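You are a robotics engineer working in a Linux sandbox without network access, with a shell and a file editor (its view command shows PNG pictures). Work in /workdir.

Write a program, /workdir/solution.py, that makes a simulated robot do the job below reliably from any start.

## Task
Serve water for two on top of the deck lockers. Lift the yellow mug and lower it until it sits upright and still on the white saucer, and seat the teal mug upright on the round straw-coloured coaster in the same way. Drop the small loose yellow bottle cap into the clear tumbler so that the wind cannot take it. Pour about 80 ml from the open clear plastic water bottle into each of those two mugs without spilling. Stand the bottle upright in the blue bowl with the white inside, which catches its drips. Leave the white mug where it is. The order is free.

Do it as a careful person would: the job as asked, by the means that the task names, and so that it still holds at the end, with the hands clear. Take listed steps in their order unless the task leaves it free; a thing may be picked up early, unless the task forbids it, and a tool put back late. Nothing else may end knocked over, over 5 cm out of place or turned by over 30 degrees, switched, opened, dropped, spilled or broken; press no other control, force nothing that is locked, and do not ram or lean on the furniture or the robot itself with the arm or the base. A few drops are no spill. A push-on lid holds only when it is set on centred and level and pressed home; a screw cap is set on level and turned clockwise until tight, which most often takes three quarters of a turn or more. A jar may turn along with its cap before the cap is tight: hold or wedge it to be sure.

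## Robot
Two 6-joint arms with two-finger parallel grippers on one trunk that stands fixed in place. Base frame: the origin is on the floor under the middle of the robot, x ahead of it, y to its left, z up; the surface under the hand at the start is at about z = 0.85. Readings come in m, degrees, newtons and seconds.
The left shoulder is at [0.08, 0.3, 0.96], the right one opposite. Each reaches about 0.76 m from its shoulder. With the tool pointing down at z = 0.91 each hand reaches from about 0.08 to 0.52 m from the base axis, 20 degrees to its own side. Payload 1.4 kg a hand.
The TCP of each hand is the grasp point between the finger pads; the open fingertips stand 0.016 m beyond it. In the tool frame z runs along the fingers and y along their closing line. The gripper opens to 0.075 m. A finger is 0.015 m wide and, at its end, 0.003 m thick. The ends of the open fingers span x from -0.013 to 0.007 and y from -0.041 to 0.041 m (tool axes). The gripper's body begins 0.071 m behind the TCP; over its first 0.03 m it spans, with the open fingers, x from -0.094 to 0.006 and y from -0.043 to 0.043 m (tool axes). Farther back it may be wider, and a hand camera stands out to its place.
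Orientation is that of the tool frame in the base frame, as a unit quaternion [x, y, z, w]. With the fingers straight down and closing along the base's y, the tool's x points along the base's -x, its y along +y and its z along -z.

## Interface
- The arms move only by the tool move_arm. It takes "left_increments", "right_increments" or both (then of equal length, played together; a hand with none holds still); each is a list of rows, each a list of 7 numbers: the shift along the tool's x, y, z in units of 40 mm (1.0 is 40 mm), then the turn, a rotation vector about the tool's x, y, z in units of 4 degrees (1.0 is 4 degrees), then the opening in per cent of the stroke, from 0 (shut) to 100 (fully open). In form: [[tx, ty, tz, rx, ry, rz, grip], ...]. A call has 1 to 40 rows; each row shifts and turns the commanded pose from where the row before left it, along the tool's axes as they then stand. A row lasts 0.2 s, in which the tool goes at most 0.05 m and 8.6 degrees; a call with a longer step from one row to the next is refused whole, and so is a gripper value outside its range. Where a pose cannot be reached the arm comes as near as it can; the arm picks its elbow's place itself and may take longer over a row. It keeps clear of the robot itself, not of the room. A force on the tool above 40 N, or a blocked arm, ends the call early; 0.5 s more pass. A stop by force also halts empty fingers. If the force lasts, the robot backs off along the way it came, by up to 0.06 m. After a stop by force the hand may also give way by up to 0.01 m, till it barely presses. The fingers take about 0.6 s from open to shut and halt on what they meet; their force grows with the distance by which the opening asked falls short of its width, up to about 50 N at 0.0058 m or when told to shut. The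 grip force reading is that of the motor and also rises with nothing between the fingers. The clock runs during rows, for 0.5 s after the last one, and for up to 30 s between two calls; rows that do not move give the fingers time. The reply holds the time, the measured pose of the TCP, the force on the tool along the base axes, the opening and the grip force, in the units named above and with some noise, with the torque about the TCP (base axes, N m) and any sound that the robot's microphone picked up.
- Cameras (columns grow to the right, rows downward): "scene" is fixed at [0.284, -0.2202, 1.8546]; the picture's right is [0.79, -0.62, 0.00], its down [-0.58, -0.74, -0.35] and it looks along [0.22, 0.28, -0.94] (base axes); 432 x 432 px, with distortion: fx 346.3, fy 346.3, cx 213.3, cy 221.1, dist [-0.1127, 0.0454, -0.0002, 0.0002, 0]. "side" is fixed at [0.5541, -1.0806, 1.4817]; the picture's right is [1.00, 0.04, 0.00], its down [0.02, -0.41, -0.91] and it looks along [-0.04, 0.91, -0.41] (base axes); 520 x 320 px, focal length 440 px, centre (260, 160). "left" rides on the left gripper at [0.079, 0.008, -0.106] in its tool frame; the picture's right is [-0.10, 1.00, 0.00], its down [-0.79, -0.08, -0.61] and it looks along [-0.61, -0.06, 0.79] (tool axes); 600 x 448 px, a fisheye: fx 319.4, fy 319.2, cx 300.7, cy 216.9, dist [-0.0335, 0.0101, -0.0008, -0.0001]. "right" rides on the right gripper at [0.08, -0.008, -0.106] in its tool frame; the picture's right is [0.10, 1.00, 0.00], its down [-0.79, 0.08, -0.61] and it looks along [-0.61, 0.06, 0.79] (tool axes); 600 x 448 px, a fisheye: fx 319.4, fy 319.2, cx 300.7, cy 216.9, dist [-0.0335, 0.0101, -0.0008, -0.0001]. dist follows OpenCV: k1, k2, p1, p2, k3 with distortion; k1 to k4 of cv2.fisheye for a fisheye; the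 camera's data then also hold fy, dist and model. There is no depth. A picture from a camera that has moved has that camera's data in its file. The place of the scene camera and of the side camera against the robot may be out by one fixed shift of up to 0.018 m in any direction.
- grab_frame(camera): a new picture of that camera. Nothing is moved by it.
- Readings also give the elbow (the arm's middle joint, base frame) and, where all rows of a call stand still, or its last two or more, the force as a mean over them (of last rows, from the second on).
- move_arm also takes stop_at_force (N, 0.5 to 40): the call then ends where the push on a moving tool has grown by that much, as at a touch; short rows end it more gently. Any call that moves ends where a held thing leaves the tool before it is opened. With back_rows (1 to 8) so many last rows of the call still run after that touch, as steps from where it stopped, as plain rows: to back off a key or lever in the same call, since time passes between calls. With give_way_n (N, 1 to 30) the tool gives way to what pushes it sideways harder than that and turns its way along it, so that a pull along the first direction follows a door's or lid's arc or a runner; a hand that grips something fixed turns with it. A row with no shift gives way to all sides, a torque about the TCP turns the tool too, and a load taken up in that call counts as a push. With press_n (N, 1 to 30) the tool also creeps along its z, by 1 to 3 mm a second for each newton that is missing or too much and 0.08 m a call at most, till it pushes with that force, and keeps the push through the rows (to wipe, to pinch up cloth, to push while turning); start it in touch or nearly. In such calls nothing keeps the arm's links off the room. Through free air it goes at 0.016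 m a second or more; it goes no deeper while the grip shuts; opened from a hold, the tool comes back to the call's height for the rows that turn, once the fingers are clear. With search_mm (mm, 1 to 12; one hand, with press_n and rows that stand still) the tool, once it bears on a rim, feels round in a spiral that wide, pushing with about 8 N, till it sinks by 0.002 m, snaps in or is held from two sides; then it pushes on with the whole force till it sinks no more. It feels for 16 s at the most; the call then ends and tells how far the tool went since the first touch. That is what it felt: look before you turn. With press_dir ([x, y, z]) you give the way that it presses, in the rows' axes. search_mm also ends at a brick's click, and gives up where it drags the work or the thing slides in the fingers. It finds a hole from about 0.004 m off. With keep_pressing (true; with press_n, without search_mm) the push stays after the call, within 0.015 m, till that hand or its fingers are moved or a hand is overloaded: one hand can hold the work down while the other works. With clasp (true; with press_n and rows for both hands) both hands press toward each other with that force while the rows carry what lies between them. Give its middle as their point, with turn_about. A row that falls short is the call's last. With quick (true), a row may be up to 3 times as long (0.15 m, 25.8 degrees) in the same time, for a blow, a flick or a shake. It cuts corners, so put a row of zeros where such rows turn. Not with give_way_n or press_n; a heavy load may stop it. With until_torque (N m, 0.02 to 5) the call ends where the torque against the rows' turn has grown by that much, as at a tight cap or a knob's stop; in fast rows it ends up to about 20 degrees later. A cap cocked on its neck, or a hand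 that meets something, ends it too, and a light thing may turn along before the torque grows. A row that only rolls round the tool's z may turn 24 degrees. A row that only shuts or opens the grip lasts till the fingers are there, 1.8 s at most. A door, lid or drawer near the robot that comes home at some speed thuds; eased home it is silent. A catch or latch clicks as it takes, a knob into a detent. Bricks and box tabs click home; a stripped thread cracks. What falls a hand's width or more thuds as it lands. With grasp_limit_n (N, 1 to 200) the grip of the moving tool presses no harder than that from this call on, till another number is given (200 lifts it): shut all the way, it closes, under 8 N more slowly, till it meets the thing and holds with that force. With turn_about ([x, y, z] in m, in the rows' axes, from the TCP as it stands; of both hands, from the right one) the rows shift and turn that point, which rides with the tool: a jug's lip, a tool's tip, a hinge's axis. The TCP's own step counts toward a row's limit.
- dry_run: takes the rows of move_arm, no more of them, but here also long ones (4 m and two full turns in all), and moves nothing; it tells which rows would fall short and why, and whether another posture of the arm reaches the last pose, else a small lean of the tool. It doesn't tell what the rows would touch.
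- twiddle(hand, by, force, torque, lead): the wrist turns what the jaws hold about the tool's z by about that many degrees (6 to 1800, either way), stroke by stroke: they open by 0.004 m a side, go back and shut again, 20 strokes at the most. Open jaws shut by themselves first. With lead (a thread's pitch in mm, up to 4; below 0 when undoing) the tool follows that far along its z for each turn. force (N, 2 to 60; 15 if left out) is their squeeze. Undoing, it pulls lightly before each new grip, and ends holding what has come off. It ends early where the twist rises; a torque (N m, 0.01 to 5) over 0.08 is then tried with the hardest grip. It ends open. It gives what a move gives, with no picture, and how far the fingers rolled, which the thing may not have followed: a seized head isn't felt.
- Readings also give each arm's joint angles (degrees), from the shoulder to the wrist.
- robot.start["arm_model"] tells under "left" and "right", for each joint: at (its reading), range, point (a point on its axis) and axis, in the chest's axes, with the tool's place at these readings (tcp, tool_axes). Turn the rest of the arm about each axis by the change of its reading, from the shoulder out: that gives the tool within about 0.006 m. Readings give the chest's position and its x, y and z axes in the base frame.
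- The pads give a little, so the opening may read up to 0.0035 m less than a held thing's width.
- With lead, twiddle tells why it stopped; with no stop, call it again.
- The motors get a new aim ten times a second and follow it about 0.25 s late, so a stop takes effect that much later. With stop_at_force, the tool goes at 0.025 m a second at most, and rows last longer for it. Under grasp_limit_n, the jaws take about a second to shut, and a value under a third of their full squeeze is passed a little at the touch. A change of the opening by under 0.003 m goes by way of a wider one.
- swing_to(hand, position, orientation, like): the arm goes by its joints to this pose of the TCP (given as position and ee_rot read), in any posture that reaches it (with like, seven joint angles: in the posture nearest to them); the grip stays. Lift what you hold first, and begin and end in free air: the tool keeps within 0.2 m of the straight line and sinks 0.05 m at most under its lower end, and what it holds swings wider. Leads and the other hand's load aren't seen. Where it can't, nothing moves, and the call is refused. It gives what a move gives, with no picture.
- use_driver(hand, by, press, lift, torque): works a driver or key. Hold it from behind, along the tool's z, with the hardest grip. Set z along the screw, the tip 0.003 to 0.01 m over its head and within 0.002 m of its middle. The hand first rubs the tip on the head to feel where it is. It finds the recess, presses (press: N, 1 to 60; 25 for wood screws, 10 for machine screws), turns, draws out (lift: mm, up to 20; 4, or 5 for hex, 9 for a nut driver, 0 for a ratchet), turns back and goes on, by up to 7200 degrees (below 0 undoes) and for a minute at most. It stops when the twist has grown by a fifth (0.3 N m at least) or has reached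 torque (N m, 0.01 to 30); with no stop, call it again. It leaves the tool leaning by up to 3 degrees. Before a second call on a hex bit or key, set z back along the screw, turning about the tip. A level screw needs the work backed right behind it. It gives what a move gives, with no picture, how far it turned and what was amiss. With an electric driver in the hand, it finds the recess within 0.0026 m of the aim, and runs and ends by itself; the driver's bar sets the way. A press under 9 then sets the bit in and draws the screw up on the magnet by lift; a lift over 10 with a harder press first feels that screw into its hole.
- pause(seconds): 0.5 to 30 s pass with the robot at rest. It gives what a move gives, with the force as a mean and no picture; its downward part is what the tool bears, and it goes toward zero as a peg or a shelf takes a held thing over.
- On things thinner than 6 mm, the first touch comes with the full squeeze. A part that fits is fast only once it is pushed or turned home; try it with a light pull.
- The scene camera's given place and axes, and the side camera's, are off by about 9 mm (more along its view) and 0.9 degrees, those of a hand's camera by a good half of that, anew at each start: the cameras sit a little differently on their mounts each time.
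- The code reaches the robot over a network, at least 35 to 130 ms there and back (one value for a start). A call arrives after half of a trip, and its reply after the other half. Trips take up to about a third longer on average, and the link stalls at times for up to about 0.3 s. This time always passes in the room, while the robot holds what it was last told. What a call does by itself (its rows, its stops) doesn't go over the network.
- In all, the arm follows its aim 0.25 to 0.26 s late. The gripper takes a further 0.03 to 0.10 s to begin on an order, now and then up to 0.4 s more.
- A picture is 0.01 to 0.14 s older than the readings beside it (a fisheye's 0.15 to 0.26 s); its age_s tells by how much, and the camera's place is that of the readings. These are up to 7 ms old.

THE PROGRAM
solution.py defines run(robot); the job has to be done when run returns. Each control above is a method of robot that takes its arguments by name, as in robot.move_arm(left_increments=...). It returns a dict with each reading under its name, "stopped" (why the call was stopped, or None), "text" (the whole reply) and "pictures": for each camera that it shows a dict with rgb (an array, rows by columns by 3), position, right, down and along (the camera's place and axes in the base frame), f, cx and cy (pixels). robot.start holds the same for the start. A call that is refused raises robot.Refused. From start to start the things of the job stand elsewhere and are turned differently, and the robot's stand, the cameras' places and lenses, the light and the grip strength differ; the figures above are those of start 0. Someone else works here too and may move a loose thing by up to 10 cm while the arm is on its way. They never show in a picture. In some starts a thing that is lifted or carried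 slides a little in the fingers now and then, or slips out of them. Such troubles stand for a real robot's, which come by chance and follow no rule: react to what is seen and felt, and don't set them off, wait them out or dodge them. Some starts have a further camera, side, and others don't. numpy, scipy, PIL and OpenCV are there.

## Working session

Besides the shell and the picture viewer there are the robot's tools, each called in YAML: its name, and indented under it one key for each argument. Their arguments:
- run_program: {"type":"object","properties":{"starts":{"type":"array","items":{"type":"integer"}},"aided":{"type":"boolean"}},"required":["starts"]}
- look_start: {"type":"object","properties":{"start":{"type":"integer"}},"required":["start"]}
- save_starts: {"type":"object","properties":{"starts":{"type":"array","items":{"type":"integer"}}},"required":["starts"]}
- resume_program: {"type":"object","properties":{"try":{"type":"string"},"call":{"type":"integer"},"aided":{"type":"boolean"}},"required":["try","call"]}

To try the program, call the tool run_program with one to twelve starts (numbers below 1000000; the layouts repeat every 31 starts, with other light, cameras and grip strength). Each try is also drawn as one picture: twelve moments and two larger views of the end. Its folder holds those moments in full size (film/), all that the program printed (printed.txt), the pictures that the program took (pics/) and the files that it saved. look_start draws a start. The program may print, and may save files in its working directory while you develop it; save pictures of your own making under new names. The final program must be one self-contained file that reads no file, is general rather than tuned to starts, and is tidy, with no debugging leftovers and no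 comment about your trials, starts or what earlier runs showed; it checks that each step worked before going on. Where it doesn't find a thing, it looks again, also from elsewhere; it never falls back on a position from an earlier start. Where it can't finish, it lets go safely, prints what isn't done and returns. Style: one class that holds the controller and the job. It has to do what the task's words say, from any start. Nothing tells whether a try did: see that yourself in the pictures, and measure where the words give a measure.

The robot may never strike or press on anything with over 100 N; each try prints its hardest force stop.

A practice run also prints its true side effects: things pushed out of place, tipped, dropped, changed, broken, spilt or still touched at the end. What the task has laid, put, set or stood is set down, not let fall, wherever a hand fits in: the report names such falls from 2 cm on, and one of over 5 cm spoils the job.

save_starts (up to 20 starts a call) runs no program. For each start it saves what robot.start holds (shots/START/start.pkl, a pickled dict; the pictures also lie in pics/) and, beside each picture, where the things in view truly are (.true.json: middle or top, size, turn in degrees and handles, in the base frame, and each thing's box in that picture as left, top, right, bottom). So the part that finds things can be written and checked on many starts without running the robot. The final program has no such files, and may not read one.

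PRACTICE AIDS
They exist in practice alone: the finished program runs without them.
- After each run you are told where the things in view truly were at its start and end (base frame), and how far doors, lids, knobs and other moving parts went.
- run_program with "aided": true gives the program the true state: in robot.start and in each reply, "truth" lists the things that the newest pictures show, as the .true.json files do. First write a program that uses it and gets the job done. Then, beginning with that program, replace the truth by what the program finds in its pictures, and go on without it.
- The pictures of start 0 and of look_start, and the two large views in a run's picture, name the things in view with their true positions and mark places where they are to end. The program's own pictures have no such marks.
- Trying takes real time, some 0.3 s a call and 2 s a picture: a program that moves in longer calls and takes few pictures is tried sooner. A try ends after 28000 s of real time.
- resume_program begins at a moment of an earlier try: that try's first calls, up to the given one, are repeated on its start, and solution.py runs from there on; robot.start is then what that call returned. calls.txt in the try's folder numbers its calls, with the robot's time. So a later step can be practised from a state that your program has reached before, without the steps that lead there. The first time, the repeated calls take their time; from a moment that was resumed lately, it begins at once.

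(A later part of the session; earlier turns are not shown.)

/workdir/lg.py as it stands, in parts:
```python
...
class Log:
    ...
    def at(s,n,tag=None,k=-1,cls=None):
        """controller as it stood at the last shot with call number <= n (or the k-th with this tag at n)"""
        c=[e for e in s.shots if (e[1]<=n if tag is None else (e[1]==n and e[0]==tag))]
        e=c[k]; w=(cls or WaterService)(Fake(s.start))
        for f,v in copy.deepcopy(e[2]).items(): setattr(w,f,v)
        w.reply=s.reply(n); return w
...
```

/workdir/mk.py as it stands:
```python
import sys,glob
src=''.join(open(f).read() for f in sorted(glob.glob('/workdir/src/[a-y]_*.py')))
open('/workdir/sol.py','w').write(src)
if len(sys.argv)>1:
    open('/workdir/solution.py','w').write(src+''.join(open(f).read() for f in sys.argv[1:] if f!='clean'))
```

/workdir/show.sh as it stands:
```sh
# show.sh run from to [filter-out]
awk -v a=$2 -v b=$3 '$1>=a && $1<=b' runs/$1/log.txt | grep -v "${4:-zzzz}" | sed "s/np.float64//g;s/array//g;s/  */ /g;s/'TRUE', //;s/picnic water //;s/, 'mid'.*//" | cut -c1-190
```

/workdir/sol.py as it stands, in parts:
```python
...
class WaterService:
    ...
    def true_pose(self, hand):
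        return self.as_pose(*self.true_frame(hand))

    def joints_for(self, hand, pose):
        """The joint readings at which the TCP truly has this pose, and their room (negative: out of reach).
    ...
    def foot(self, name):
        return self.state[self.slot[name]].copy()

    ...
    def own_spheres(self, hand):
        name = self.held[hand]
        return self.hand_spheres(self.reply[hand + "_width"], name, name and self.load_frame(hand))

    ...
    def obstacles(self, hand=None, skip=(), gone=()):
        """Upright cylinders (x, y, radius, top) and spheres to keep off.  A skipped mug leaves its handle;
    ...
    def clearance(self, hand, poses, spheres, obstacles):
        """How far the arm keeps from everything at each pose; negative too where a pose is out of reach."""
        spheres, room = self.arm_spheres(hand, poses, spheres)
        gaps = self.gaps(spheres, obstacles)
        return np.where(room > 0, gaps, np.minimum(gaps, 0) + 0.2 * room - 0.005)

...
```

```bash
cd /workdir; cat src/c_see.py
```

```text
    # ------------------------------------------------------------------ pictures

    def start_filter(self):
        """One Gaussian state: the things' feet, the fixed cameras' errors, each arm's joint offsets, backlash
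        and shift, and how each hand's load lies in it.  At first an arm's shift makes up for its offsets."""
        arm = np.r_[np.array([1, 1.5, 2, 2.2, 2.2, 2.5, 0.3, 0.3, 0.4, 1.2, 1, 1]) * DEG, [0.004] * 3]
        spreads = {name: np.array([1.0, 1.0, 1e-4]) for name in OUTLINES}
        spreads.update({name: np.r_[[0.014] * 3, [1.0 * DEG] * 3] for name in self.fixed})
        spreads.update({hand: arm for hand in SIDE})
        spreads.update({(hand, "load"): np.ones(6) for hand in SIDE})
        ends = np.cumsum([len(spread) for spread in spreads.values()])
        self.slot = {name: slice(end - len(spreads[name]), end) for name, end in zip(spreads, ends)}
        self.spread = np.concatenate(list(spreads.values()))
        self.state, root = np.zeros(ends[-1]), np.diag(self.spread)
        self.known, self.handle, self.votes, self.mount, self.seen_at = [], {}, {}, {}, {}
        for hand in SIDE:
            picture, (position, axes) = self.robot.start["pictures"][hand], self.reading(hand)
            self.mount[hand] = [(picture["position"] - position) @ axes, axes.T @ self.picture_axes(picture)]
            self.seen_at[hand] = self.read_joints(hand)
            first, shifts = self.slot[hand].start, self.twist(lambda: self.true_frame(hand), [hand], position)[:3]
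            root[first + 12:first + 15, first:first + 6] = -shifts[:, first:first + 6] * arm[:6]
        self.covariance = root @ root.T

    def restart(self, key, values, spreads):
        slot = self.slot[key]
        self.state[slot] = values
        self.covariance[slot, :] = self.covariance[:, slot] = 0
        self.covariance[slot, slot] = np.diag(np.square(spreads))

    def foot(self, name):
        return self.state[self.slot[name]].copy()

    def put(self, name, foot, spread=0.01):
        """Starts tracking a standing thing afresh at this place."""
        self.restart(name, foot, [spread, spread, 0.001 if foot[2] > TOP + 0.001 else 1e-4])
        self.votes.pop(name, None)
        if name not in self.known:
            self.known.append(name)

    def forget(self, name):
        if name in self.known:
            self.known.remove(name)

    @staticmethod
    def picture_axes(picture):
        return Rotation.from_matrix(np.array([picture["right"], picture["down"], picture["along"]]).T).as_matrix()

    def snap(self, camera):
        """Takes a picture and notes how the robot stood in it."""
        picture = self.robot.grab_frame(camera=camera)["pictures"][camera]
        view = dict(picture, camera=camera, maps={}, image=picture["rgb"].astype(np.float32),
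                    joints={hand: self.read_joints(hand) for hand in SIDE},
                    widths={hand: self.reply[hand + "_width"] for hand in SIDE})
        self.place_camera(view)
        return view

    def camera_frame(self, view):
        camera = view["camera"]
        if camera in SIDE:
            position, axes = self.true_frame(camera, view["joints"][camera])
            return position + axes @ self.mount[camera][0], axes @ self.mount[camera][1]
        error = self.state[self.slot[camera]]
        return view["position"] + error[:3], Rotation.from_rotvec(error[3:]).as_matrix() @ self.picture_axes(view)

    def place_camera(self, view):
        view["eye"], view["axes"] = self.camera_frame(view)

    def twist(self, frame, keys, pivot):
        """How a frame shifts and turns about a pivot with these parts of the state: 6 by the state's size."""
        origin, axes = frame()
        jacobian = np.zeros((6, len(self.state)))
        for index in np.r_[tuple(self.slot[key] for key in keys)]:
            self.state[index] += 1e-5
            moved, turned = frame()
            self.state[index] -= 1e-5
            change = turned @ axes.T
            jacobian[:, index] = np.r_[moved + change @ (pivot - origin) - pivot, change[[2, 0, 1], [1, 2, 0]]] / 1e-5
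        return jacobian

    def twists(self, view, names):
        """For each thing, how it moves against the camera with the state."""
        camera = self.twist(lambda: self.camera_frame(view), [view["camera"]], view["eye"])
        return {name: self.twist(lambda: self.thing_frame(name, view["joints"]),
                                 [hand, (hand, "load")] if hand else [name], view["eye"]) - camera
                for name, hand in zip(names, map(self.holder, names))}

    @staticmethod
    def lens(view, rays):
        """Pixels of rays given in the camera's axes."""
        x, y, z = np.moveaxis(rays, -1, 0)
        k = [float(value) for value in view.get("dist", np.zeros(5))]
        if view.get("model") == "fisheye":
            radius = np.hypot(x, y) + 1e-9
            angle = np.minimum(np.arctan2(radius, z), 1.7)
            square = angle * angle
            scale = angle * (1 + square * (k[0] + square * (k[1] + square * (k[2] + square * k[3])))) / radius
            u, v = x * scale, y * scale
        else:
            depth = np.maximum(z, 1e-3)
            x, y = np.clip(x / depth, -2, 2), np.clip(y / depth, -2, 2)
            square = x * x + y * y
            scale = 1 + square * (k[0] + square * (k[1] + square * k[4]))
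            u = x * scale + 2 * k[2] * x * y + k[3] * (square + 2 * x * x)
            v = y * scale + k[2] * (square + 2 * y * y) + 2 * k[3] * x * y
        return np.stack([view["cx"] + view["f"] * u, view["cy"] + view.get("fy", view["f"]) * v], -1)

    def project(self, view, points):
        return self.lens(view, (points - view["eye"]) @ view["axes"])

    @staticmethod
    def sample(image, pixels, outside=np.nan):
        flat = pixels.reshape(-1, 2).astype(np.float32)
        padded = np.concatenate([flat, np.zeros((1024 - len(flat) % 1024, 2), np.float32)]).reshape(-1, 1024, 2)
        values = cv2.remap(image, padded, None, cv2.INTER_LINEAR, borderValue=[outside] * 4)
        return values.reshape((-1,) + image.shape[2:])[:len(flat)].reshape(pixels.shape[:-1] + image.shape[2:])

    @staticmethod
    def channel(view, name):
        """A colour channel, in units of a clear edge."""
        if name not in view["maps"]:
            weights, step = CHANNELS[name]
            view["maps"][name] = cv2.GaussianBlur(view["image"] @ np.float32(weights) / step, (0, 0), 0.7)
        return view["maps"][name]

    def holder(self, name):
        return next((hand for hand in SIDE if self.held[hand] == name), None)

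    def loads(self):
        return [name for name in self.held.values() if name]

    def load_frame(self, hand):
        """The foot and axes of a hand's load, in the tool's axes."""
        values = self.state[self.slot[hand, "load"]]
        return values[:3].copy(), Rotation.from_rotvec(values[3:]).as_matrix()

    def thing_frame(self, name, joints=None):
        """A thing's foot and axes, whether it stands or is held."""
        hand = self.holder(name)
        if not hand:
            return self.foot(name), np.eye(3)
        (position, axes), (foot, lie) = self.true_frame(hand, joints and joints[hand]), self.load_frame(hand)
        return position + axes @ foot, axes @ lie

    def hull_points(self, name):
        """Points whose convex hulls make up a thing, in its own axes."""
        circle = self.heading(np.linspace(0, 2 * np.pi, 20, endpoint=False))
        parts = [np.concatenate([circle * radius + UP * z for z in (0, height / 2, height)])
                 for radius, height in BODIES[name]]
        if name == "bowl":
            parts[0][:20] *= 0.6
        if name in self.handle:
            parts.append(HANDLE[:, :1] * self.heading(self.handle[name]) + HANDLE[:, 1:] * UP)
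        return parts

    def free_mask(self, view, name=None, foot=None):
        """For each pixel, how deep the view of this thing is free; BEHIND marks other things in its background."""
        mask = np.full(view["image"].shape[:2], 2 * BEHIND, np.float32)
        covers, eye, ahead = [], view["eye"], view["axes"][:, 2]
        for hand in SIDE:
            position, axes = self.true_frame(hand, view["joints"][hand])
            if hand == view["camera"]:
                for finger in np.split(self.both_fingers(FINGER_HULL, view["widths"][hand]), 2):
                    between = [finger + k * (corner - finger) for corner in finger for k in (0.33, 0.67, 1)]
                    covers.append((0, position + np.concatenate(between) @ axes.T, 4))
                for edge in np.arange(-0.05, 0.05, 0.02):
                    plate = [(x, y, z) for x in (0.008, -0.1) for y in (edge, edge + 0.02) for z in (-0.058, -0.1)]
                    covers.append((0, position + np.array(plate) @ axes.T, 4))
                continue
            spheres = np.concatenate([self.both_fingers(FINGER, view["widths"][hand]), PALM])
            centres, radii = self.forward(hand, view["joints"][hand], links=True)
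            centres = np.concatenate([centres, position + spheres[:, :3] @ axes.T])
            for centre, radius in zip(centres, np.r_[radii, spheres[:, 3]]):
                if (centre - eye) @ ahead > radius:
                    covers.append((np.linalg.norm(centre - eye) - radius, centre + BALL * (radius + 0.008), 1))
        seat = SEATS[name][0] if name in SEATS else None
        for other in self.known + self.loads():
            there, axes = self.thing_frame(other, view["joints"])
            if other != name and (there - eye) @ ahead > 0:
                hides = other != seat if foot is None else self.hides(other, there, name, foot, eye)
                covers += [(0 if hides else BEHIND, there + part @ axes.T, 2) for part in self.hull_points(other)]
        for depth, points, border in sorted(covers, key=lambda cover: -cover[0]):
            hull = cv2.convexHull(np.clip(self.project(view, points), -3000, 3000).astype(np.int32))
            cv2.fillConvexPoly(mask, hull, depth)
            cv2.polylines(mask, [hull], True, depth, 2 * border)
        if view["camera"] in SIDE:
            cv2.circle(mask, (int(view["cx"]), int(view["cy"])), int(1.02 * view["f"]) + 100, 0, 200)
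        return mask

    def in_sight(self, view, mask, rays, channel=None):
        """Which points, given from the camera, the mask leaves free.  Clear plastic needs a free background too."""
        depth = 1.5 * BEHIND if channel == "pale" else np.linalg.norm(rays, axis=-1)
        return self.sample(mask, self.lens(view, np.float32(rays @ view["axes"])), 0) > depth

    def hides(self, other, there, name, foot, eye):
        """Whether another thing is in front of this one where they overlap."""
        if self.holder(other) or self.holder(name):
            return bool(self.holder(other))
        if other in ("saucer", "coaster", "cap"):
            return False
        if name in ("saucer", "coaster"):
            return True
        if np.hypot(*(there - foot)[:2]) < 0.03:
            return name == "bowl"
        return np.hypot(*(there - eye)[:2]) < np.hypot(*(foot - eye)[:2])

    def outline(self, name, eye, axes):
        """A thing's edges as seen from eyes (..., 3), all relative to its foot.  For each feature: points,
        tangents, outward normals, which points show, the channel and its sign."""
        eye = (eye @ axes)[..., None, :]
        facing, distance = np.arctan2(eye[..., 1], eye[..., 0]), np.hypot(eye[..., 0], eye[..., 1])
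        features = []
        for kind, radius, height, channel, sign in OUTLINES[name]:
            flank = np.arccos(np.minimum(1, radius / (distance + 1e-9)))
            if kind == "side":
                height = np.tile(np.linspace(*height, 8), 2)
                radial = self.heading(facing + flank * np.repeat([1, -1], 8))
                tangents, outward, shows = UP + 0 * radial, radial, flank + 0 * height > 0.3
            else:
                around = np.linspace(-np.pi, np.pi, 32, endpoint=False)
                radial = self.heading(facing + around)
                tangents, rise, near = np.cross(UP, radial), eye[..., 2] - height, np.abs(around) < flank
                shows = {"ring": rise + 0 * around > 0.15 * distance, "top": near != (rise > 0),
                         "foot": near == (rise > 0), "face": np.abs(around) < flank - 0.25}[kind]
                outward = {"top": radial + UP, "foot": radial - UP, "face": 0 * radial - UP}.get(kind, radial)
            points = radial * radius + np.multiply.outer(height, UP)
            normals = self.unit(np.cross(tangents, points - eye))
            normals *= np.sign((normals * outward).sum(-1, keepdims=True))
            if channel in AGAINST_DARK:
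                shows = shows & (self.unit(eye - points) @ axes[2] > 0.26)
            features.append((points @ axes.T, tangents @ axes.T, normals @ axes.T, shows, channel, sign))
        return features

    def evidence(self, view, name, feet, mask, reach=0.003, axes=np.eye(3)):
        """For each of these feet: the summed edge evidence and the number of edge points in sight.  A background
        of its own colour does not speak against a single foot that is checked, but it does in a search."""
        total = count = 0
        rays = (feet - view["eye"]).astype(np.float32)
        for points, _, normals, shows, channel, sign in self.outline(name, -rays, axes):
            points = points + rays[..., None, :]
            step = normals * np.maximum(reach, 1.5 * np.linalg.norm(rays, axis=-1) / view["f"])[..., None, None]
            inner, outer = (self.lens(view, np.float32((points + k * step) @ view["axes"])) for k in (-1, 1))
            strong, weak = (self.sample(self.channel(view, channel), pixels) for pixels in (inner, outer)[::sign])
            contrast = np.tanh(strong - weak)
            if feet.ndim == 1 and sign == 1 and channel not in AGAINST_DARK:
                shows = shows & ((weak < 0.8) | (contrast > 0.3))
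            shows = shows & np.isfinite(contrast) & self.in_sight(view, mask, points, channel)
            total, count = total + np.where(shows, contrast, 0).sum(-1), count + shows.sum(-1)
        return total, count

    def support(self, view, name, mask=None, reach=0.003):
        """The edge evidence for a thing being where it is believed to be, and its points in sight."""
        foot, axes = self.thing_frame(name, view["joints"])
        return self.evidence(view, name, foot, self.free_mask(view, name, foot) if mask is None else mask, reach, axes)

    def find_edges(self, view, points, tangents, normals, image, width):
        """Looks across an outline for the nearest step down in the image.  Gives the points that found one,
        how their pixels move across the edge as they shift, and how far off they lie."""
        pixels = self.project(view, points)
        slopes = np.stack([self.project(view, points + 1e-5 * axis) - pixels for axis in np.eye(3)], -1) / 1e-5
        along = np.einsum("nij,nj->ni", slopes, tangents)
        across = self.unit(along[:, ::-1] * [1, -1])
        gradients = np.einsum("ni,nij->nj", across, slopes)
        flip = np.sign((gradients * normals).sum(-1, keepdims=True))
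        offsets = np.arange(-width - 1.5, width + 1.6, 0.5)
        profiles = self.sample(image, pixels[:, None] + offsets[:, None] * (across * flip)[:, None])
        steps, offsets = np.nan_to_num(profiles[:, :-4] - profiles[:, 4:]), offsets[3:-3]
        peaks = (steps[:, 1:-1] >= steps[:, :-2]) & (steps[:, 1:-1] >= steps[:, 2:])
        merit = np.where(peaks, steps[:, 1:-1], 0) * np.exp(-0.5 * (offsets / width) ** 2)
        best, rows = merit.argmax(1), np.arange(len(points))
        before, peak, after = (steps[rows, best + k] for k in range(3))
        misses = offsets[best] + 0.25 * (before - after) / np.minimum(before - 2 * peak + after, -1e-6)
        good = (merit[rows, best] > 0.15) & ((points - view["eye"]) @ view["axes"][:, 2] > 0.02)
        return points[good], (gradients * flip)[good], misses[good]

    def edge_rows(self, view, name, width, mask):
        """All edge measurements of a thing, with their weights."""
        (foot, axes), rows = self.thing_frame(name, view["joints"]), []
        for points, tangents, normals, shows, channel, sign in self.outline(name, view["eye"] - foot, axes):
            shows = shows & self.in_sight(view, mask, foot + points - view["eye"], channel)
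            points, gradients, misses = self.find_edges(view, foot + points[shows], tangents[shows], normals[shows],
                                                        sign * self.channel(view, channel), width)
            doubt = 0.0015 if name in ("bottle", "tumbler") else 0.0008
            variances = (0.5 ** 2 + doubt ** 2 * (gradients ** 2).sum(-1)) * max(1, len(points) / 6)
            rows.append((points, gradients, misses, 1 / variances))
        return [np.concatenate(column) for column in zip(*rows)]

    @staticmethod
    def robust_step(design, misses, weights, width, information, drift):
        """A Gauss-Newton step that discounts stray edges; drift is how far the prior mean was left."""
        step = np.zeros(design.shape[1])
        for scale in (1.5, 1.0, 0.6, 0.4, 0.4):
            damped = weights / (1 + ((misses - design @ step) / (scale * width)) ** 2)
            normal = information + design.T @ (design * damped[:, None])
            step = np.linalg.solve(normal, design.T @ (misses * damped) - information @ drift)
        return step, normal

    def age(self, view):
        """Lets old knowledge fade: things creep a little, and an arm's backlash changes as it moves."""
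        for name in self.known:
            slot = self.slot[name]
            self.covariance[slot, slot] += np.diag([0.0004 ** 2, 0.0004 ** 2, 0])
        for hand in SIDE:
            travel = np.abs(view["joints"][hand] - self.seen_at[hand]).max()
            keep = 0.97 * np.exp(-travel / (45 * DEG))
            play, load = slice(self.slot[hand].start + 6, self.slot[hand].start + 12), self.slot[hand, "load"]
            self.state[play] *= keep
            self.covariance[play, :] *= keep
            self.covariance[:, play] *= keep
            self.covariance[play, play] += np.diag(self.spread[play] ** 2) * (1 - keep ** 2)
            if self.held[hand]:
                self.covariance[load, load] += self.slide(hand, 0.001, 0.7 * DEG)
            self.seen_at[hand] = view["joints"][hand]
        self.place_camera(view)

    def slide(self, hand, shift, turn):
        """The covariance of a load's sliding between the pads, and of its turning about the TCP."""
        jacobian = self.twist(lambda: self.load_frame(hand), [(hand, "load")], np.zeros(3))
        back = np.linalg.inv(jacobian[:, self.slot[hand, "load"]])
        return back @ np.diag(np.square([shift, shift / 3, shift, turn / 2, turn, turn / 2])) @ back.T

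    def edges(self, view, masks):
        """The outlines of these things that are in sight: names, rays, normals and the images that show them."""
        edges = []
        for name, mask in masks.items():
            foot, axes = self.thing_frame(name, view["joints"])
            for points, _, normals, shows, channel, sign in self.outline(name, view["eye"] - foot, axes):
                rays = foot + points - view["eye"]
                shows = shows & self.in_sight(view, mask, rays, channel)
                if shows.any():
                    edges.append((name, rays[shows], normals[shows], sign * self.channel(view, channel)))
        return edges

    def likeliest(self, sights):
        """The draw of six normal variables that best fits edges to their pictures.  A sight is a view, its
        edges, and the matrix that turns a draw into their shift and turn about the camera."""
        elite = np.zeros((1, 6))
        for count, width, keep in ((1500, 1.4, 25), (600, 0.6, 15), (400, 0.35, 8), (300, 0.18, 4), (200, 0.08, 1)):
            draws = elite[np.arange(count) % len(elite)] + width * self.random.standard_normal((count, 6))
            draws[:len(elite)] = elite
            scores = -0.5 * (draws ** 2).sum(-1)
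            for view, edges, root in sights:
                blur = np.linalg.norm(root.T @ np.r_[np.eye(3), np.cross(np.eye(3), edges[0][1][0])]) / np.sqrt(3)
                moves = draws @ root.T
                turns = np.float32(Rotation.from_rotvec(moves[:, 3:]).as_matrix().transpose(0, 2, 1) @ view["axes"])
                shifts = np.float32(moves[:, None, :3] @ view["axes"])
                for _, rays, normals, image in edges:
                    step = normals * np.clip(0.6 * width * blur, 0.0025, 0.018)
                    inner, outer = (self.sample(image, self.lens(view, np.float32(rays + k * step) @ turns + shifts))
                                    for k in (-1, 1))
                    scores += np.nan_to_num(np.tanh(inner - outer)).sum(-1)
            elite = draws[np.argsort(-scores)[:keep]]
        return elite[0]

    def align(self, view, names):
        """Coarse search for how these things lie against the camera as a whole, within the uncertainty."""
        edges = self.edges(view, self.masks(view, names))
        if sum(len(edge[1]) for edge in edges) >= 12:
            jacobian = np.mean(list(self.twists(view, sorted({edge[0] for edge in edges})).values()), axis=0)
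            spread = jacobian @ self.covariance @ jacobian.T + np.eye(6) * 1e-10
            root = np.linalg.cholesky(spread)
            move = root @ self.likeliest([(view, edges, root)])
            self.state += self.covariance @ jacobian.T @ np.linalg.solve(spread, move)
            self.place_camera(view)

    def masks(self, view, names):
        return {name: self.free_mask(view, name, self.thing_frame(name, view["joints"])[0]) for name in names}

    def absorb(self, view):
        """Updates the filter with one new picture: first the standing things, which fix the camera, then the loads."""
        self.age(view)
        for group in [self.known] + [[name] for name in self.loads()]:
            prior = self.state.copy()
            self.align(view, group)
            self.fit([view], group, prior)

    def fit(self, views, names, prior):
        """Fits the state to the edges of those of the named things that show where they are expected."""
        information, sights = np.linalg.inv(self.covariance), []
        for view in views:
            self.place_camera(view)
            for name, mask in self.masks(view, names).items():
                total, count = self.support(view, name, mask, 0.004)
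                if count >= 8 and total >= SURE[name] * count:
                    sights.append((view, name, mask, self.twists(view, [name])[name]))
        if not sights:
            self.state = prior.copy()
        for widest in (7, 4, 3, 2, 2) * bool(sights):
            blocks = []
            for view, name, mask, twist in sights:
                self.place_camera(view)
                width = widest if view["camera"] in SIDE else min(widest, 3)
                points, gradients, misses, weights = self.edge_rows(view, name, width, mask)
                design = np.c_[gradients, np.cross(points - view["eye"], gradients)] @ twist
                blocks.append((design, misses, weights, np.full(len(misses), width)))
            step, normal = self.robust_step(*map(np.concatenate, zip(*blocks)), information, self.state - prior)
            self.state += step
            self.covariance = np.linalg.inv((normal + normal.T) / 2)
        for view in views:
            self.place_camera(view)

    def calibrate_mount(self, view):
        """Finds where a hand's camera sits, from the edges of the open fingers.  Tells whether it worked."""
        hand = view["camera"]
        position, axes = self.true_frame(hand, view["joints"][hand])
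        opening, steps = view["widths"][hand], np.linspace(0, 1, 4, endpoint=False)[:, None]
        points = (FINGER_EDGES[:, :-1, None] + steps * np.diff(FINGER_EDGES, axis=1)[:, :, None]).reshape(-1, 3)
        tangents = np.repeat(np.diff(FINGER_EDGES, axis=1), len(steps), 1).reshape(-1, 3)
        outward = np.repeat([[0, -1, 0], [0, 1, 0]], len(points) // 2, 0)
        points = position + self.both_fingers(points, opening) @ axes.T
        tangents, outward = (self.both_fingers(vectors, 0) @ axes.T for vectors in (tangents, outward))
        dark, nominal = -self.channel(view, "red"), self.mount[hand][0].copy()
        shifts = self.random.normal(0, 0.006, (4000, 1, 3))
        inner, outer = (self.sample(dark, self.project(view, points + k * outward - shifts @ axes.T))
                        for k in (-0.002, 0.002))
        self.mount[hand][0] = nominal + shifts[np.nan_to_num(np.tanh(inner - outer)).sum(-1).argmax(), 0]
        for width in (5, 3, 2, 2):
            self.place_camera(view)
            _, gradients, misses = self.find_edges(view, points, tangents, outward, dark, width)
            self.mount[hand][0] += self.robust_step(-gradients @ axes, misses, 0.3, width,
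                                                    np.eye(3) / 0.005 ** 2, self.mount[hand][0] - nominal)[0]
        if (np.abs(misses) < 1).sum() < 0.7 * len(points):
            self.mount[hand][0] = nominal
            return False
        return True
```

```bash
cd /workdir; grep -n "!!\|^ *[0-9]* *[0-9.]* *\(seat\|fill\|prepare\|recover\|things\|measure\)" runs/020_start48/log.txt | sed "s/np.float64//g;s/array//g;s/  */ /g" | cut -c1-200 | head -70; cat runs/020_start48/printed.txt | head -30
```

```text
27: 16 31.6 things bow [ 514.2 -251.8] sau [744.8 171.8] yel [551.7 355.4] tea [520.5 -20.3] coa [705.5 -45. ] bot [ 571.7 -131.4] whi [ 714.1 -378.9] cap [473.4 313.7] tum [485.8 231.5]
28: 16 31.6 seat cap
72: 42 103.1 things bow [ 513.4 -250.3] sau [741.7 174.6] yel [547.8 356.6] tea [518.3 -19.1] coa [703.1 -42.6] bot [ 570.2 -130. ] whi [ 713.8 -376.4] tum [482.2 232.2]
73: 42 103.1 prepare teal mug
78: 42 103.1 seat teal mug .
151: 94 187.3 things bow [ 516.1 -248.5] sau [742.5 176.2] yel [547.8 357.5] coa [706.2 -37.1] bot [ 572.4 -128.8] whi [ 716.2 -375.6] tum [483.7 233. ] tea [701.8 -31.1]
152: 94 187.3 prepare yellow mug
210:134 258.4 fill teal mug
261:175 335.1 measure teal mug 8.5 W 4.0 tilt 67.0 [67]
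269:181 350.8 measure teal mug 6.9 W 3.9 tilt 67.0 [67]
277:187 366.4 measure teal mug 5.6 W 3.9 tilt 67.3 [68]
285:193 381.4 measure teal mug 0.0 W 3.9 tilt 67.1 [67]
293:199 397.0 measure teal mug 40.1 W 3.9 tilt 67.2 [67]
301:205 412.3 measure teal mug 74.3 W 3.6 tilt 66.8 [67]
309:211 427.2 measure teal mug 76.2 W 3.3 tilt 67.0 [67]
310:212 436.3 fill yellow mug
339:240 489.7 measure yellow mug 0.0 W 3.3 tilt 66.5 [67]
345:244 502.5 measure yellow mug 19.0 W 3.3 tilt 66.2 [67]
354:250 516.0 measure yellow mug 39.9 W 3.1 tilt 65.7 [66]
370:265 541.9 measure yellow mug 50.1 W 2.9 tilt 66.7 [66]
376:269 554.7 measure yellow mug 85.8 W 2.8 tilt 66.8 [66]
377:270 561.8 seat bottle
419:292 594.5 things bow [ 515.5 -249.2] sau [742.9 176.8] coa [707.8 -39. ] whi [ 716.4 -373.9] tum [483.3 232.3] tea [699.8 -31. ] yel [537.1 41.8] bot [ 516.1 -246.9]
420:292 594.5 seat teal mug
421:292 594.5 things bow [ 515.5 -249.2] sau [742.9 176.8] coa [707.8 -39. ] whi [ 716.4 -373.9] tum [483.3 232.3] tea [699.8 -31. ] yel [537.1 41.8] bot [ 516.1 -246.9]
422:292 594.5 seat yellow mug
461:314 636.9 !! RuntimeError('the left arm has no free way')
462:314 636.9 !! RuntimeError('the left arm has no free way')
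463:314 636.9 !! RuntimeError('the left arm has no free way')
464:314 636.9 recover
489:331 700.5 things bow [ 516.3 -249.3] sau [742.9 177. ] coa [707.3 -39.3] whi [ 717.2 -373.7] tum [482.1 233. ] tea [700.3 -30.5]
490:331 700.5 seat yellow mug
499:331 700.5 !! RuntimeError('the left arm has no free way')
500:331 700.5 !! RuntimeError('the left arm has no free way')
501:331 700.5 recover
525:347 752.2 things bow [ 516.2 -249.3] sau [742.8 177. ] coa [707.1 -38.9] whi [ 717.2 -374. ] tum [482. 233.2] tea [700.2 -30.5]
526:347 752.2 seat yellow mug
535:347 752.2 !! RuntimeError('the left arm has no free way')
536:347 752.2 !! RuntimeError('the left arm has no free way')
537:347 752.2 recover
561:363 800.7 things bow [ 516.2 -249.2] sau [742.8 177.1] coa [706.9 -39.2] whi [ 716.9 -373.6] tum [481.9 233.5] tea [700.3 -30.5]
597:381 825.9 seat cap
598:381 825.9 things bow [ 516. -248.6] sau [742.7 177. ] coa [707.3 -38.9] whi [ 716.8 -373.8] tum [482.8 233. ] tea [700.5 -30.8] yel [640. 80.]
599:381 825.9 seat bottle
601:381 825.9 !! RuntimeError('the bottle was not found')
602:381 825.9 !! RuntimeError('the bottle was not found')
603:381 825.9 recover
629:403 904.1 things bow [ 515.9 -249. ] sau [742.9 176.8] coa [707.2 -39.2] whi [ 716.6 -373.7] tum [482.6 233.5] tea [700.4 -30.2] yel [640.5 79.3]
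630:403 904.1 seat bottle
632:403 904.1 !! RuntimeError('the bottle was not found')
633:403 904.1 !! RuntimeError('the bottle was not found')
634:403 904.1 recover
660:425 980.5 things bow [ 516. -249.1] sau [742.9 176.9] coa [706.9 -39.4] whi [ 716.6 -373.9] tum [482.6 233.7] tea [700.4 -30.1] yel [640.5 79.4]
661:425 980.5 seat bottle
663:425 980.5 !! RuntimeError('the bottle was not found')
664:425 980.5 !! RuntimeError('the bottle was not found')
665:425 980.5 recover
691:447 1057.9 things bow [ 515.9 -249. ] sau [742.9 176.8] coa [706.8 -39.4] whi [ 716.5 -373.9] tum [482.6 233.7] tea [700. -30.1] yel [640.4 79.4]
692:447 1057.9 seat teal mug
693:447 1057.9 things bow [ 515.9 -249. ] sau [742.9 176.8] coa [706.8 -39.4] whi [ 716.5 -373.9] tum [482.6 233.7] tea [700. -30.1] yel [640.4 79.4]
694:447 1057.9 seat yellow mug
637 s: the left arm has no free way
700 s: the left arm has no free way
752 s: the left arm has no free way
826 s: the bottle was not found
904 s: the bottle was not found
980 s: the bottle was not found
LIMIT
```

```bash
cd /workdir; bash show.sh 020_start48 292 316 'zzz' | head -70; cat runs/020_start48/printed.txt | tail -20 | cut -c1-250; ls runs/020_start48
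```

```text
292 594.5 look right tea68 yel76 bot35
292 594.5 look scene bow93 sau99 coa78 tum91 tea63 yel69 bot0
292 594.5 look left bow98 whi88 tea83 yel93 bot47
292 594.5 things bow [ 515.5 -249.2] sau [742.9 176.8] coa [707.8 -39. ] whi [ 716.4 -373.9] tum [483.3 232.3] tea [699.8 -31. ] yel [537.1 41.8] bot [ 516.1 -246.9]
292 594.5 seat teal mug
292 594.5 things bow [ 515.5 -249.2] sau [742.9 176.8] coa [707.8 -39. ] whi [ 716.4 -373.9] tum [483.3 232.3] tea [699.8 -31. ] yel [537.1 41.8] bot [ 516.1 -246.9]
292 594.5 seat yellow mug
292 594.5 pick yellow mug [742.9 176.8 856. ] None
292 594.5 plan_grasp yellow mug [742.9 176.8 856. ]
292 594.5 -> ['left', ([-24.5, 20.4, 55.2]), (-0.25140062732046453), (0.020000000000000018)]
292 594.5 travel right [ 229.2 -548.7 1099.2 -56.8 59.4 -3.9]
293 602.3 travel left [557.3 71.6 966.4 -24.5 20.4 0. ]
296 606.8 look left sau99 yel67 bot65
296 606.8 look scene bow94 sau99 coa79 tum97 tea64 yel71 bot2
296 606.8 travel left [557.3 71.5 966.4 -24.5 20.4 0. ]
297 610.2 settle left [ 1.7 -1.4 7.7] -> [ 1.7 -1.4 7.7] 0 trim [0. 0. 0. 0. 0. 0.]
298 610.2 look left tea62 yel89 bot56
300 613.6 settle left [ 2.3 -1.2 8.7] -> [0.4 0. 0.3] 1 trim [-0. 0.4 0.5 0.2 0.1 -0. ]
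301 615.2 settle left [-0. 0.8 -0.9] -> [-0. 0.8 -0.9] 0 trim [-0. 0.4 0.5 0.2 0.1 -0. ]
302 615.2 look left tea63 yel89 bot51
303 617.5 settle left [-0.1 0.1 1.4] -> [-0.1 0.1 1.4] 0 trim [-0. 0.4 0.5 0.2 0.1 -0. ]
303 617.5 grip left 0.0 7
304 619.9 -> width 0.0122 55.9 err [ 0.5 -1.2 2.9] None
304 619.9 lift left 3.340441803107524
307 623.5 look left bot53 yel90
307 623.5 load yellow mug foot [539.5 43.3 7.6] tilt [-2.1 -1.2] inhand [ 79.9 -32.2 31.7] [-52.4 -1.8 -23. ] W 3.6 w 10.1 ('mug', [0.548, 0.035, 0.901], 'tilt', 3, [0.854, 0.949]
309 627.2 settle left [ -2.3 0.7 -13.6] -> [ 0.6 -1.3 -0.5] 1 trim [-0. -0.9 -0.8 0.6 0.1 -0. ]
309 627.2 place left .
309 627.2 plan_placing left [743. 176.8 856. ]
309 627.2 -> [([-20.2, 0. ]), (0.026166707067793223)]
309 627.2 plan_placing left [743. 176.8 856. ]
309 627.2 -> [([-20.2, 0. ]), (0.026166707067793223)]
309 627.2 travel right [ 647.6 -1.5 1130. 52.9 20.9 -99.5]
310 633.9 plan_placing left [743. 176.8 856. ]
310 633.9 -> [([-20.2, 0. ]), (0.026166707067793223)]
310 633.9 travel left [757.5 208.8 981.8 -20.2 23.7 -2. ]
313 636.9 SLID yellow mug
314 636.9 locate bottle False [ 515.7 -246.9 857.7] [ 515.7 -246.9 857.7]
314 636.9 look left sau89 tea53 yel87
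314 636.9 look scene bow93 sau93 coa77 tum32 tea63 bot0 yel75
314 636.9 look side bow93 sau96 whi91 tum99 tea55 bot8
314 636.9 load yellow mug foot [687.7 99.3 40.2] tilt [-10.7 4.3] inhand [ 72.3 -35. 51.8] [-46.7 -1. -33.2] W 3.6 w 6.3 ('mug', [0.695, 0.101, 0.937], 'tilt', 12, [0.881, 0.992]
314 636.9 plan_placing left [742.6 176.7 856. ]
314 636.9 -> [([-0.2, 4.5]), (0.020055449691387058)]
314 636.9 travel left [735. 213.1 988. -0.2 30.9 -1.2]
314 636.9 !! RuntimeError('the left arm has no free way')
314 636.9 !! RuntimeError('the left arm has no free way')
314 636.9 !! RuntimeError('the left arm has no free way')
314 636.9 recover
314 636.9 travel right [ 229.2 -546. 1098.6 -56. 59.9 -3.4]
315 647.3 survey
637 s: the left arm has no free way
700 s: the left arm has no free way
752 s: the left arm has no free way
826 s: the bottle was not found
904 s: the bottle was not found
980 s: the bottle was not found
LIMIT
calls.txt
film
film.png
log.pkl
log.txt
pics
printed.txt
solution.py
```

```bash
cd /workdir; python mk.py >/dev/null; cat > t.py <<'E'
from lg import *
L=Log('020_start48')
w=L.at(314,'travel',0)
hand='left'
goal=np.r_[np.array([735.,213.1,988.])/1000,np.radians([-0.2,30.9,-1.2])]
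start=w.true_pose(hand); print(start[:3]*1000,np.degrees(start[3:]))
sp=w.own_spheres(hand); ob=w.obstacles(hand)
t=np.linspace(0,1,12)[:,None]; P=start+t*(goal-start)
print(w.clearance(hand,P,sp,ob)*1000)
print(w.clearance(hand,P,sp,w.obstacles())*1000)
print(np.degrees(w.joints_for(hand,P)[1]))
print(np.degrees(w.joints_for(hand,P)[0]))
print({n:w.foot(n)*1000 for n in w.known}, {n:np.degrees(h) for n,h in w.handle.items()})
for n in (331,347):
    w=L.at(n,'travel',-1); start=w.true_pose(hand); print(start[:3]*1000,np.degrees(start[3:]))
E
OMP_NUM_THREADS=1 python t.py; bash show.sh 020_start48 314 332 'zzz' | tail -42;  bash show.sh 020_start48 363 381 'zzz' | head -50
```

```text
[681.9 140.8 976.1] [-18.6  23.8  -2. ]
[16.8 17.7 18.6 17.8 18.8 20.  21.3 22.5 23.8 25.1 22.9 -5.7]
[16.8 17.7 18.6 17.8 18.8 20.  21.3 22.5 23.8 25.1 22.9 -5.7]
[18.9 17.4 15.8 14.2 12.6 10.9  9.1  7.4  5.5  3.7  1.7 -0.2]
[[-11.9  38.8  76.7  -2.8  -6.9   1.1]
 [-11.6  39.7  74.5  -0.8  -5.7   0.7]
 [-11.2  40.7  72.    1.3  -4.5   0.2]
 [-10.8  41.8  69.4   3.4  -3.3  -0.2]
 [-10.4  43.   66.6   5.6  -2.2  -0.7]
 [-10.   44.3  63.6   8.   -1.   -1.2]
 [ -9.6  45.8  60.3  10.5   0.1  -1.7]
 [ -9.2  47.5  56.7  13.1   1.2  -2.3]
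 [ -8.8  49.3  52.6  16.    2.3  -2.9]
 [ -8.4  51.5  48.   19.2   3.4  -3.5]
 [ -8.   53.2  44.2  21.9   4.4  -4.1]
 [ -7.6  53.1  44.2  22.7   5.5  -4.7]]
{'bowl': array([ 516.4, -248.9,  849.9]), 'saucer': array([742.6, 176.7, 850. ]), 'coaster': array([707.9, -38.9, 849.9]), 'white mug': array([ 717.5, -373.8,  850. ]), 'tumbler': array([482.8, 232.5, 850. ]), 'teal mug': array([700.2, -31. , 855. ]), 'bottle': array([ 515.7, -246.9,  857.7])} {'yellow mug': np.float64(320.0), 'teal mug': np.float64(205.0), 'white mug': np.float64(255.00000000000003)}
314 636.9 !! RuntimeError('the left arm has no free way')
314 636.9 !! RuntimeError('the left arm has no free way')
314 636.9 !! RuntimeError('the left arm has no free way')
314 636.9 recover
314 636.9 travel right [ 229.2 -546. 1098.6 -56. 59.9 -3.4]
315 647.3 survey
317 647.3 travel right [ 357.5 -250.3 1118.8 8.8 65.9 -3.5]
320 652.1 look left sau94 tea60 yel90
320 652.1 look right bow96 sau99 coa67 whi76 tum58 tea50 bot35 yel77
320 652.1 load yellow mug foot [690.1 100.1 40.1] tilt [-11.8 4.4] inhand [ 71.3 -34.7 53.1] [-46. -1.1 -34.1] W 3.6 w 6.3 ('mug', [0.695, 0.102, 0.937], 'tilt', 12, [0.882, 0.992]
320 652.1 locate bottle False [ 516.3 -247.1 857.7] [ 516.3 -247.1 857.7]
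320 652.1 travel right [ 228.8 -547.9 1099.6 -57.2 59.5 -4.5]
323 663.7 look left sau97 coa59 tea63 yel90
323 663.7 look right whi48
323 663.7 load yellow mug foot [689.4 101.5 39.8] tilt [-11.3 4.2] inhand [ 71.7 -34.5 52.2] [-46.3 -1.2 -33.8] W 3.6 w 6.3 ('mug', [0.696, 0.102, 0.937], 'tilt', 12, [0.882, 0.992]
323 663.7 locate bottle False [ 516.2 -247.1 857.7] [ 516.2 -247.1 857.7]
323 663.7 travel right [ 411. -102.5 1129.3 28.5 54.8 -3.9]
326 673.8 look left sau94 tea57 yel89
326 673.8 look right bow50 sau99 coa71 whi65 tum48 tea62 yel76
326 673.8 load yellow mug foot [689.9 100.7 40.5] tilt [-10.9 4.3] inhand [ 71.7 -34.7 52.3] [-46.5 -1.1 -33.4] W 3.6 w 6.3 ('mug', [0.696, 0.102, 0.937], 'tilt', 12, [0.882, 0.992]
326 673.8 locate bottle False [ 516.2 -247.1 857.7] [ 516.2 -247.1 857.7]
326 673.8 travel right [ 228.2 -546.9 1099.7 -57.2 59.6 -4.7]
327 684.3 travel right [ 509.7 -302.2 1158.3 -1.7 44.7 86. ]
330 688.7 look left sau97 coa53 tea60 yel89
330 688.7 look right bow68 whi88
330 688.7 load yellow mug foot [689.8 102.3 39.3] tilt [-10.8 4. ] inhand [ 72. -34.5 52.3] [-46.6 -1.2 -33.4] W 3.6 w 6.3 ('mug', [0.697, 0.103, 0.937], 'tilt', 12, [0.881, 0.992]
330 688.7 locate bottle False [ 516.2 -247.1 857.7] [ 516.2 -247.1 857.7]
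330 688.7 travel right [ 226.7 -548.1 1100. -58.2 59.5 -5.2]
331 700.5 things bow [ 516.3 -249.3] sau [742.9 177. ] coa [707.3 -39.3] whi [ 717.2 -373.7] tum [482.1 233. ] tea [700.3 -30.5]
331 700.5 seat yellow mug
331 700.5 plan_placing left [742.9 177. 856. ]
331 700.5 -> [([-12.2, 6. ]), (0.025834012681303472)]
331 700.5 pick yellow mug [742.9 177. 856. ] None
331 700.5 place left .
331 700.5 plan_placing left [742.9 177. 856. ]
331 700.5 -> [([-12.2, 6. ]), (0.025834012681303472)]
331 700.5 plan_placing left [742.9 177. 856. ]
331 700.5 -> [([-12.2, 6. ]), (0.025834012681303472)]
331 700.5 !! RuntimeError('the left arm has no free way')
331 700.5 !! RuntimeError('the left arm has no free way')
331 700.5 recover
331 700.5 survey
363 800.7 things bow [ 516.2 -249.2] sau [742.8 177.1] coa [706.9 -39.2] whi [ 716.9 -373.6] tum [481.9 233.5] tea [700.3 -30.5]
363 800.7 set_aside left
363 800.7 plan_placing left [637.4 79.9 850. ]
363 800.7 -> [([-16.9, 0. ]), (0.02623901516199112)]
363 800.7 place left .
363 800.7 plan_placing left [637.4 79.9 850. ]
363 800.7 -> [([-16.9, 0. ]), (0.02623901516199112)]
363 800.7 plan_placing left [637.4 79.9 850. ]
363 800.7 -> [([-16.9, 0. ]), (0.02623901516199112)]
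363 800.7 travel left [646.6 114.9 965.3 -16.9 36.2 -1.4]
365 800.7 look left sau98 coa60 tea63 yel90
365 800.7 look scene bow94 sau96 coa76 tum64 tea63 yel79
365 800.7 load yellow mug foot [690.9 102.3 36.9] tilt [-11.3 4.2] inhand [ 71. -34.4 53.5] [-46. -1.2 -34.1] W 3.6 w 6.2 ('mug', [0.698, 0.104, 0.934], 'tilt', 12, [0.878, 0.99]
365 800.7 plan_placing left [637.4 79.9 850. ]
365 800.7 -> [([-16.9, 0. ]), (0.026159532368183136)]
365 800.7 travel left [646.7 115. 965.2 -16.9 36.5 -1.5]
366 805.5 settle left [-1.2 2.3 0.5] -> [-1.2 2.3 0.5] 0 trim [0. 0. 0. 0. 0. 0.]
367 805.5 look left sau96 tea47 yel93
367 805.5 load yellow mug foot [637.9 83.4 27.2] tilt [-0.2 -0.2] inhand [ 71.2 -34.2 52.9] [-46.1 -1.3 -34. ] W 3.6 w 6.2 ('mug', [0.654, 0.082, 0.922], 'tilt', 0, [0.877, 0.966]
367 805.5 plan_placing left [637.4 79.9 850. ]
367 805.5 -> [([-16.9, 0. ]), (0.026528045535087585)]
368 807.4 settle left [-0.6 2.1 0.8] -> [-0.6 2.1 0.8] 0 trim [0. 0. 0. 0. 0. 0.]
370 810.0 settle left [-1.4 2.1 5.2] -> [0.1 0.2 2.1] 1 trim [-0. 0.6 0.2 -0.8 -0.5 -0. ]
371 810.0 look left sau97 tea62 yel92
371 810.0 load yellow mug foot [637.2 79.3 16.3] tilt [-0.2 0.2] inhand [ 71.1 -34.1 52.8] [-46.1 -1.3 -34. ] W 3.6 w 6.2 ('mug', [0.654, 0.078, 0.91], 'tilt', 0, [0.866, 0.955]
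373 813.0 settle left [ 0.4 -0.4 3.1] -> [ 0.6 -0.8 -0.4] 1 trim [-0. 0.8 0.1 -0.5 -0.3 -0. ]
373 813.0 lower left [647.1 114.7 935.8 -16.9 36.4 -1.6]
374 816.0 -> width 0.0062 55.7 err [ 1.4 -0.3 0.5] [638.8 79.5 -1.5]
374 816.0 step_back left
374 816.0 grip left 0.04 5
375 817.6 -> width 0.0402 0.1 err [ 0.2 -0.4 0. ] None
378 819.8 look left sau95 tea53 yel79
378 819.8 look scene bow94 sau99 coa77 tea64 yel75
378 819.8 travel left [ 236.9 538.5 1096.5 58.2 61.1 2.6]
381 825.9 look scene bow94 sau99 coa78 tum89 tea69 yel76
381 825.9 look side bow81 sau97 whi63 tum98 tea58 yel78
381 825.9 seat cap
381 825.9 things bow [ 516. -248.6] sau [742.7 177. ] coa [707.3 -38.9] whi [ 716.8 -373.8] tum [482.8 233. ] tea [700.5 -30.8] yel [640. 80.]
381 825.9 seat bottle
381 825.9 pick bottle [ 516. -248.6 856.9] None
381 825.9 !! RuntimeError('the bottle was not found')
381 825.9 !! RuntimeError('the bottle was not found')
381 825.9 recover
381 825.9 surveyTraceback (most recent call last):
  File "/workdir/t.py", line 15, in <module>
    w=L.at(n,'travel',-1); start=w.true_pose(hand); print(start[:3]*1000,np.degrees(start[3:]))
  File "/workdir/lg.py", line 25, in at
    e=c[k]; w=(cls or WaterService)(Fake(s.start))
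      ~^^^
IndexError: list index out of range
```

View /workdir/runs/020_start48/film.png

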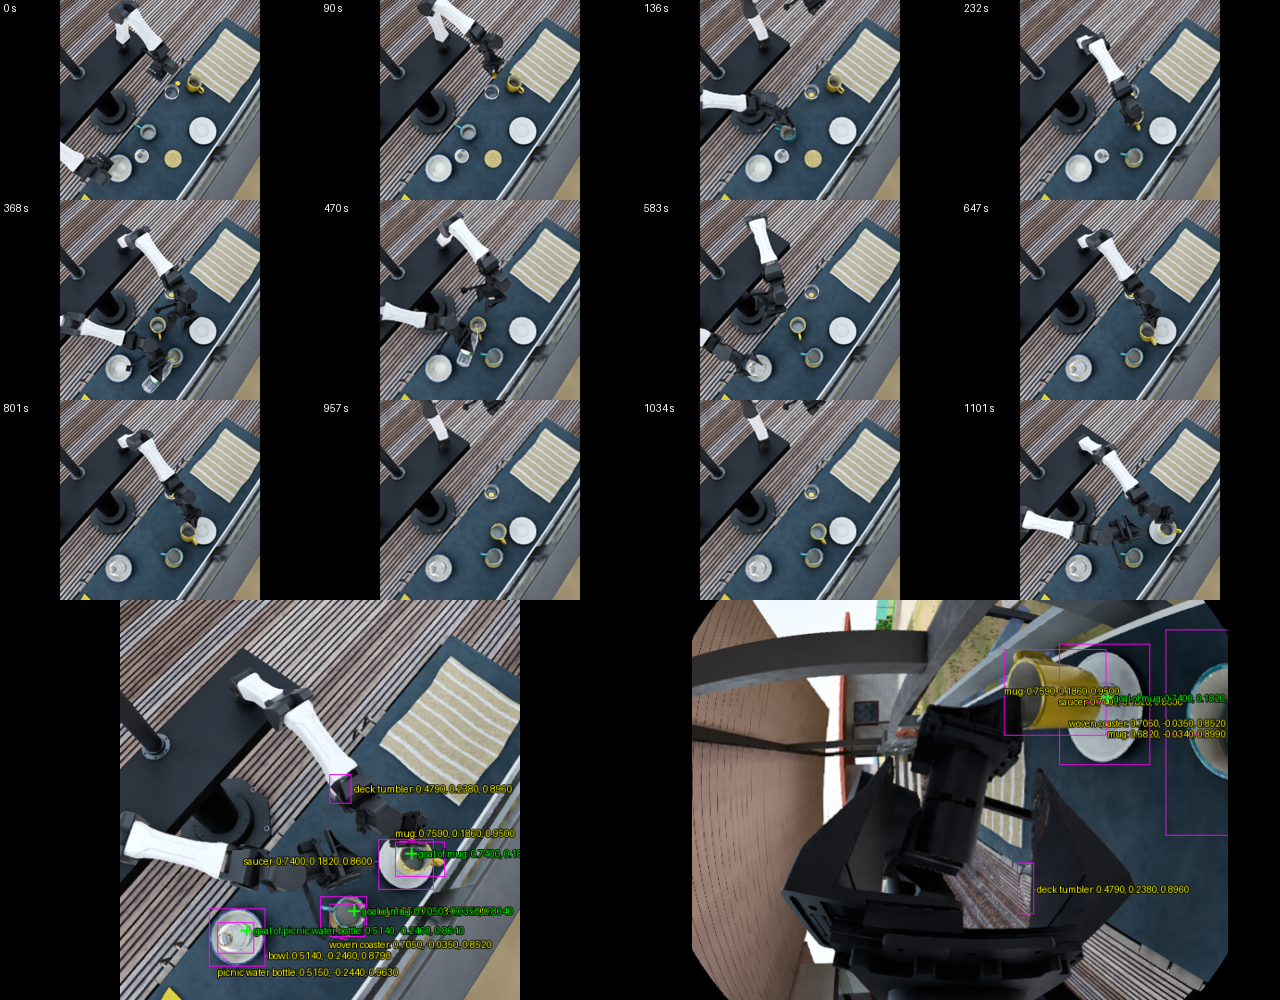

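```bash
cd /workdir; cat ov.py; python ov.py bottle 0.13 020_start48 290 291 292 313 314 320 330 2>&1 | tail -5; for r in 35 68 69 71 72 65; do tail -4 runs/020_start$r/log.txt | grep look | cut -c1-120; done
```

```text
"""ov.py name half run n ... : crops with the outline as the run believed after that look"""
from lg import *
from vw import shown
if __name__=='__main__':
    L=Log(sys.argv[3]);ims=[];name=sys.argv[1];size=int(1280/min(4,len(sys.argv)-4))
    for n in map(int,sys.argv[4:]):
        e=[x for x in L.shots if x[0]=='after' and x[1]>=n][0]
        w=L.at(e[1],'after',0);v=L.view(w,n)
        ims.append(label(shown(w,v,name,float(sys.argv[2]),size),f"{n} {v['camera'][:2]} {100*(w.agreement([v],name) or 0):.0f}"))
    save('a.png',grid(ims,min(4,len(ims))))
309 648.3 look scene bow90 sau99 coa75 whi95 tum99 bot5 tea66 yel58
309 648.3 look side bow94 sau99 coa74 whi82 tum40 bot48 tea76 yel78
297 602.6 look scene bow88 sau99 coa75 whi94 tum99 bot31 tea57 yel52
297 602.6 look side bow96 sau99 coa79 whi99 tum48 bot42 tea74 yel72
350 722.4 look scene bow91 sau99 coa78 whi94 tum99 bot5 tea62 yel56
350 722.4 look side bow84 sau99 coa70 whi49 tum72 bot25 tea71 yel77
316 667.8 look scene bow93 sau99 coa85 whi95 tum99 bot44 tea73 yel56
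316 667.8 look side bow97 sau99 coa81 tum71 bot42 tea77 yel79
319 658.1 look scene bow93 sau99 coa64 whi94 tum74 tea62 bot4 yel59
319 658.1 look side bow77 sau99 coa84 whi44 tum43 tea77 bot46 yel80
297 619.9 look scene bow92 sau99 coa83 whi97 tum99 bot32 tea62 yel63
297 619.9 look side bow85 sau99 coa77 whi66 tum39 bot46 tea63 yel67
```

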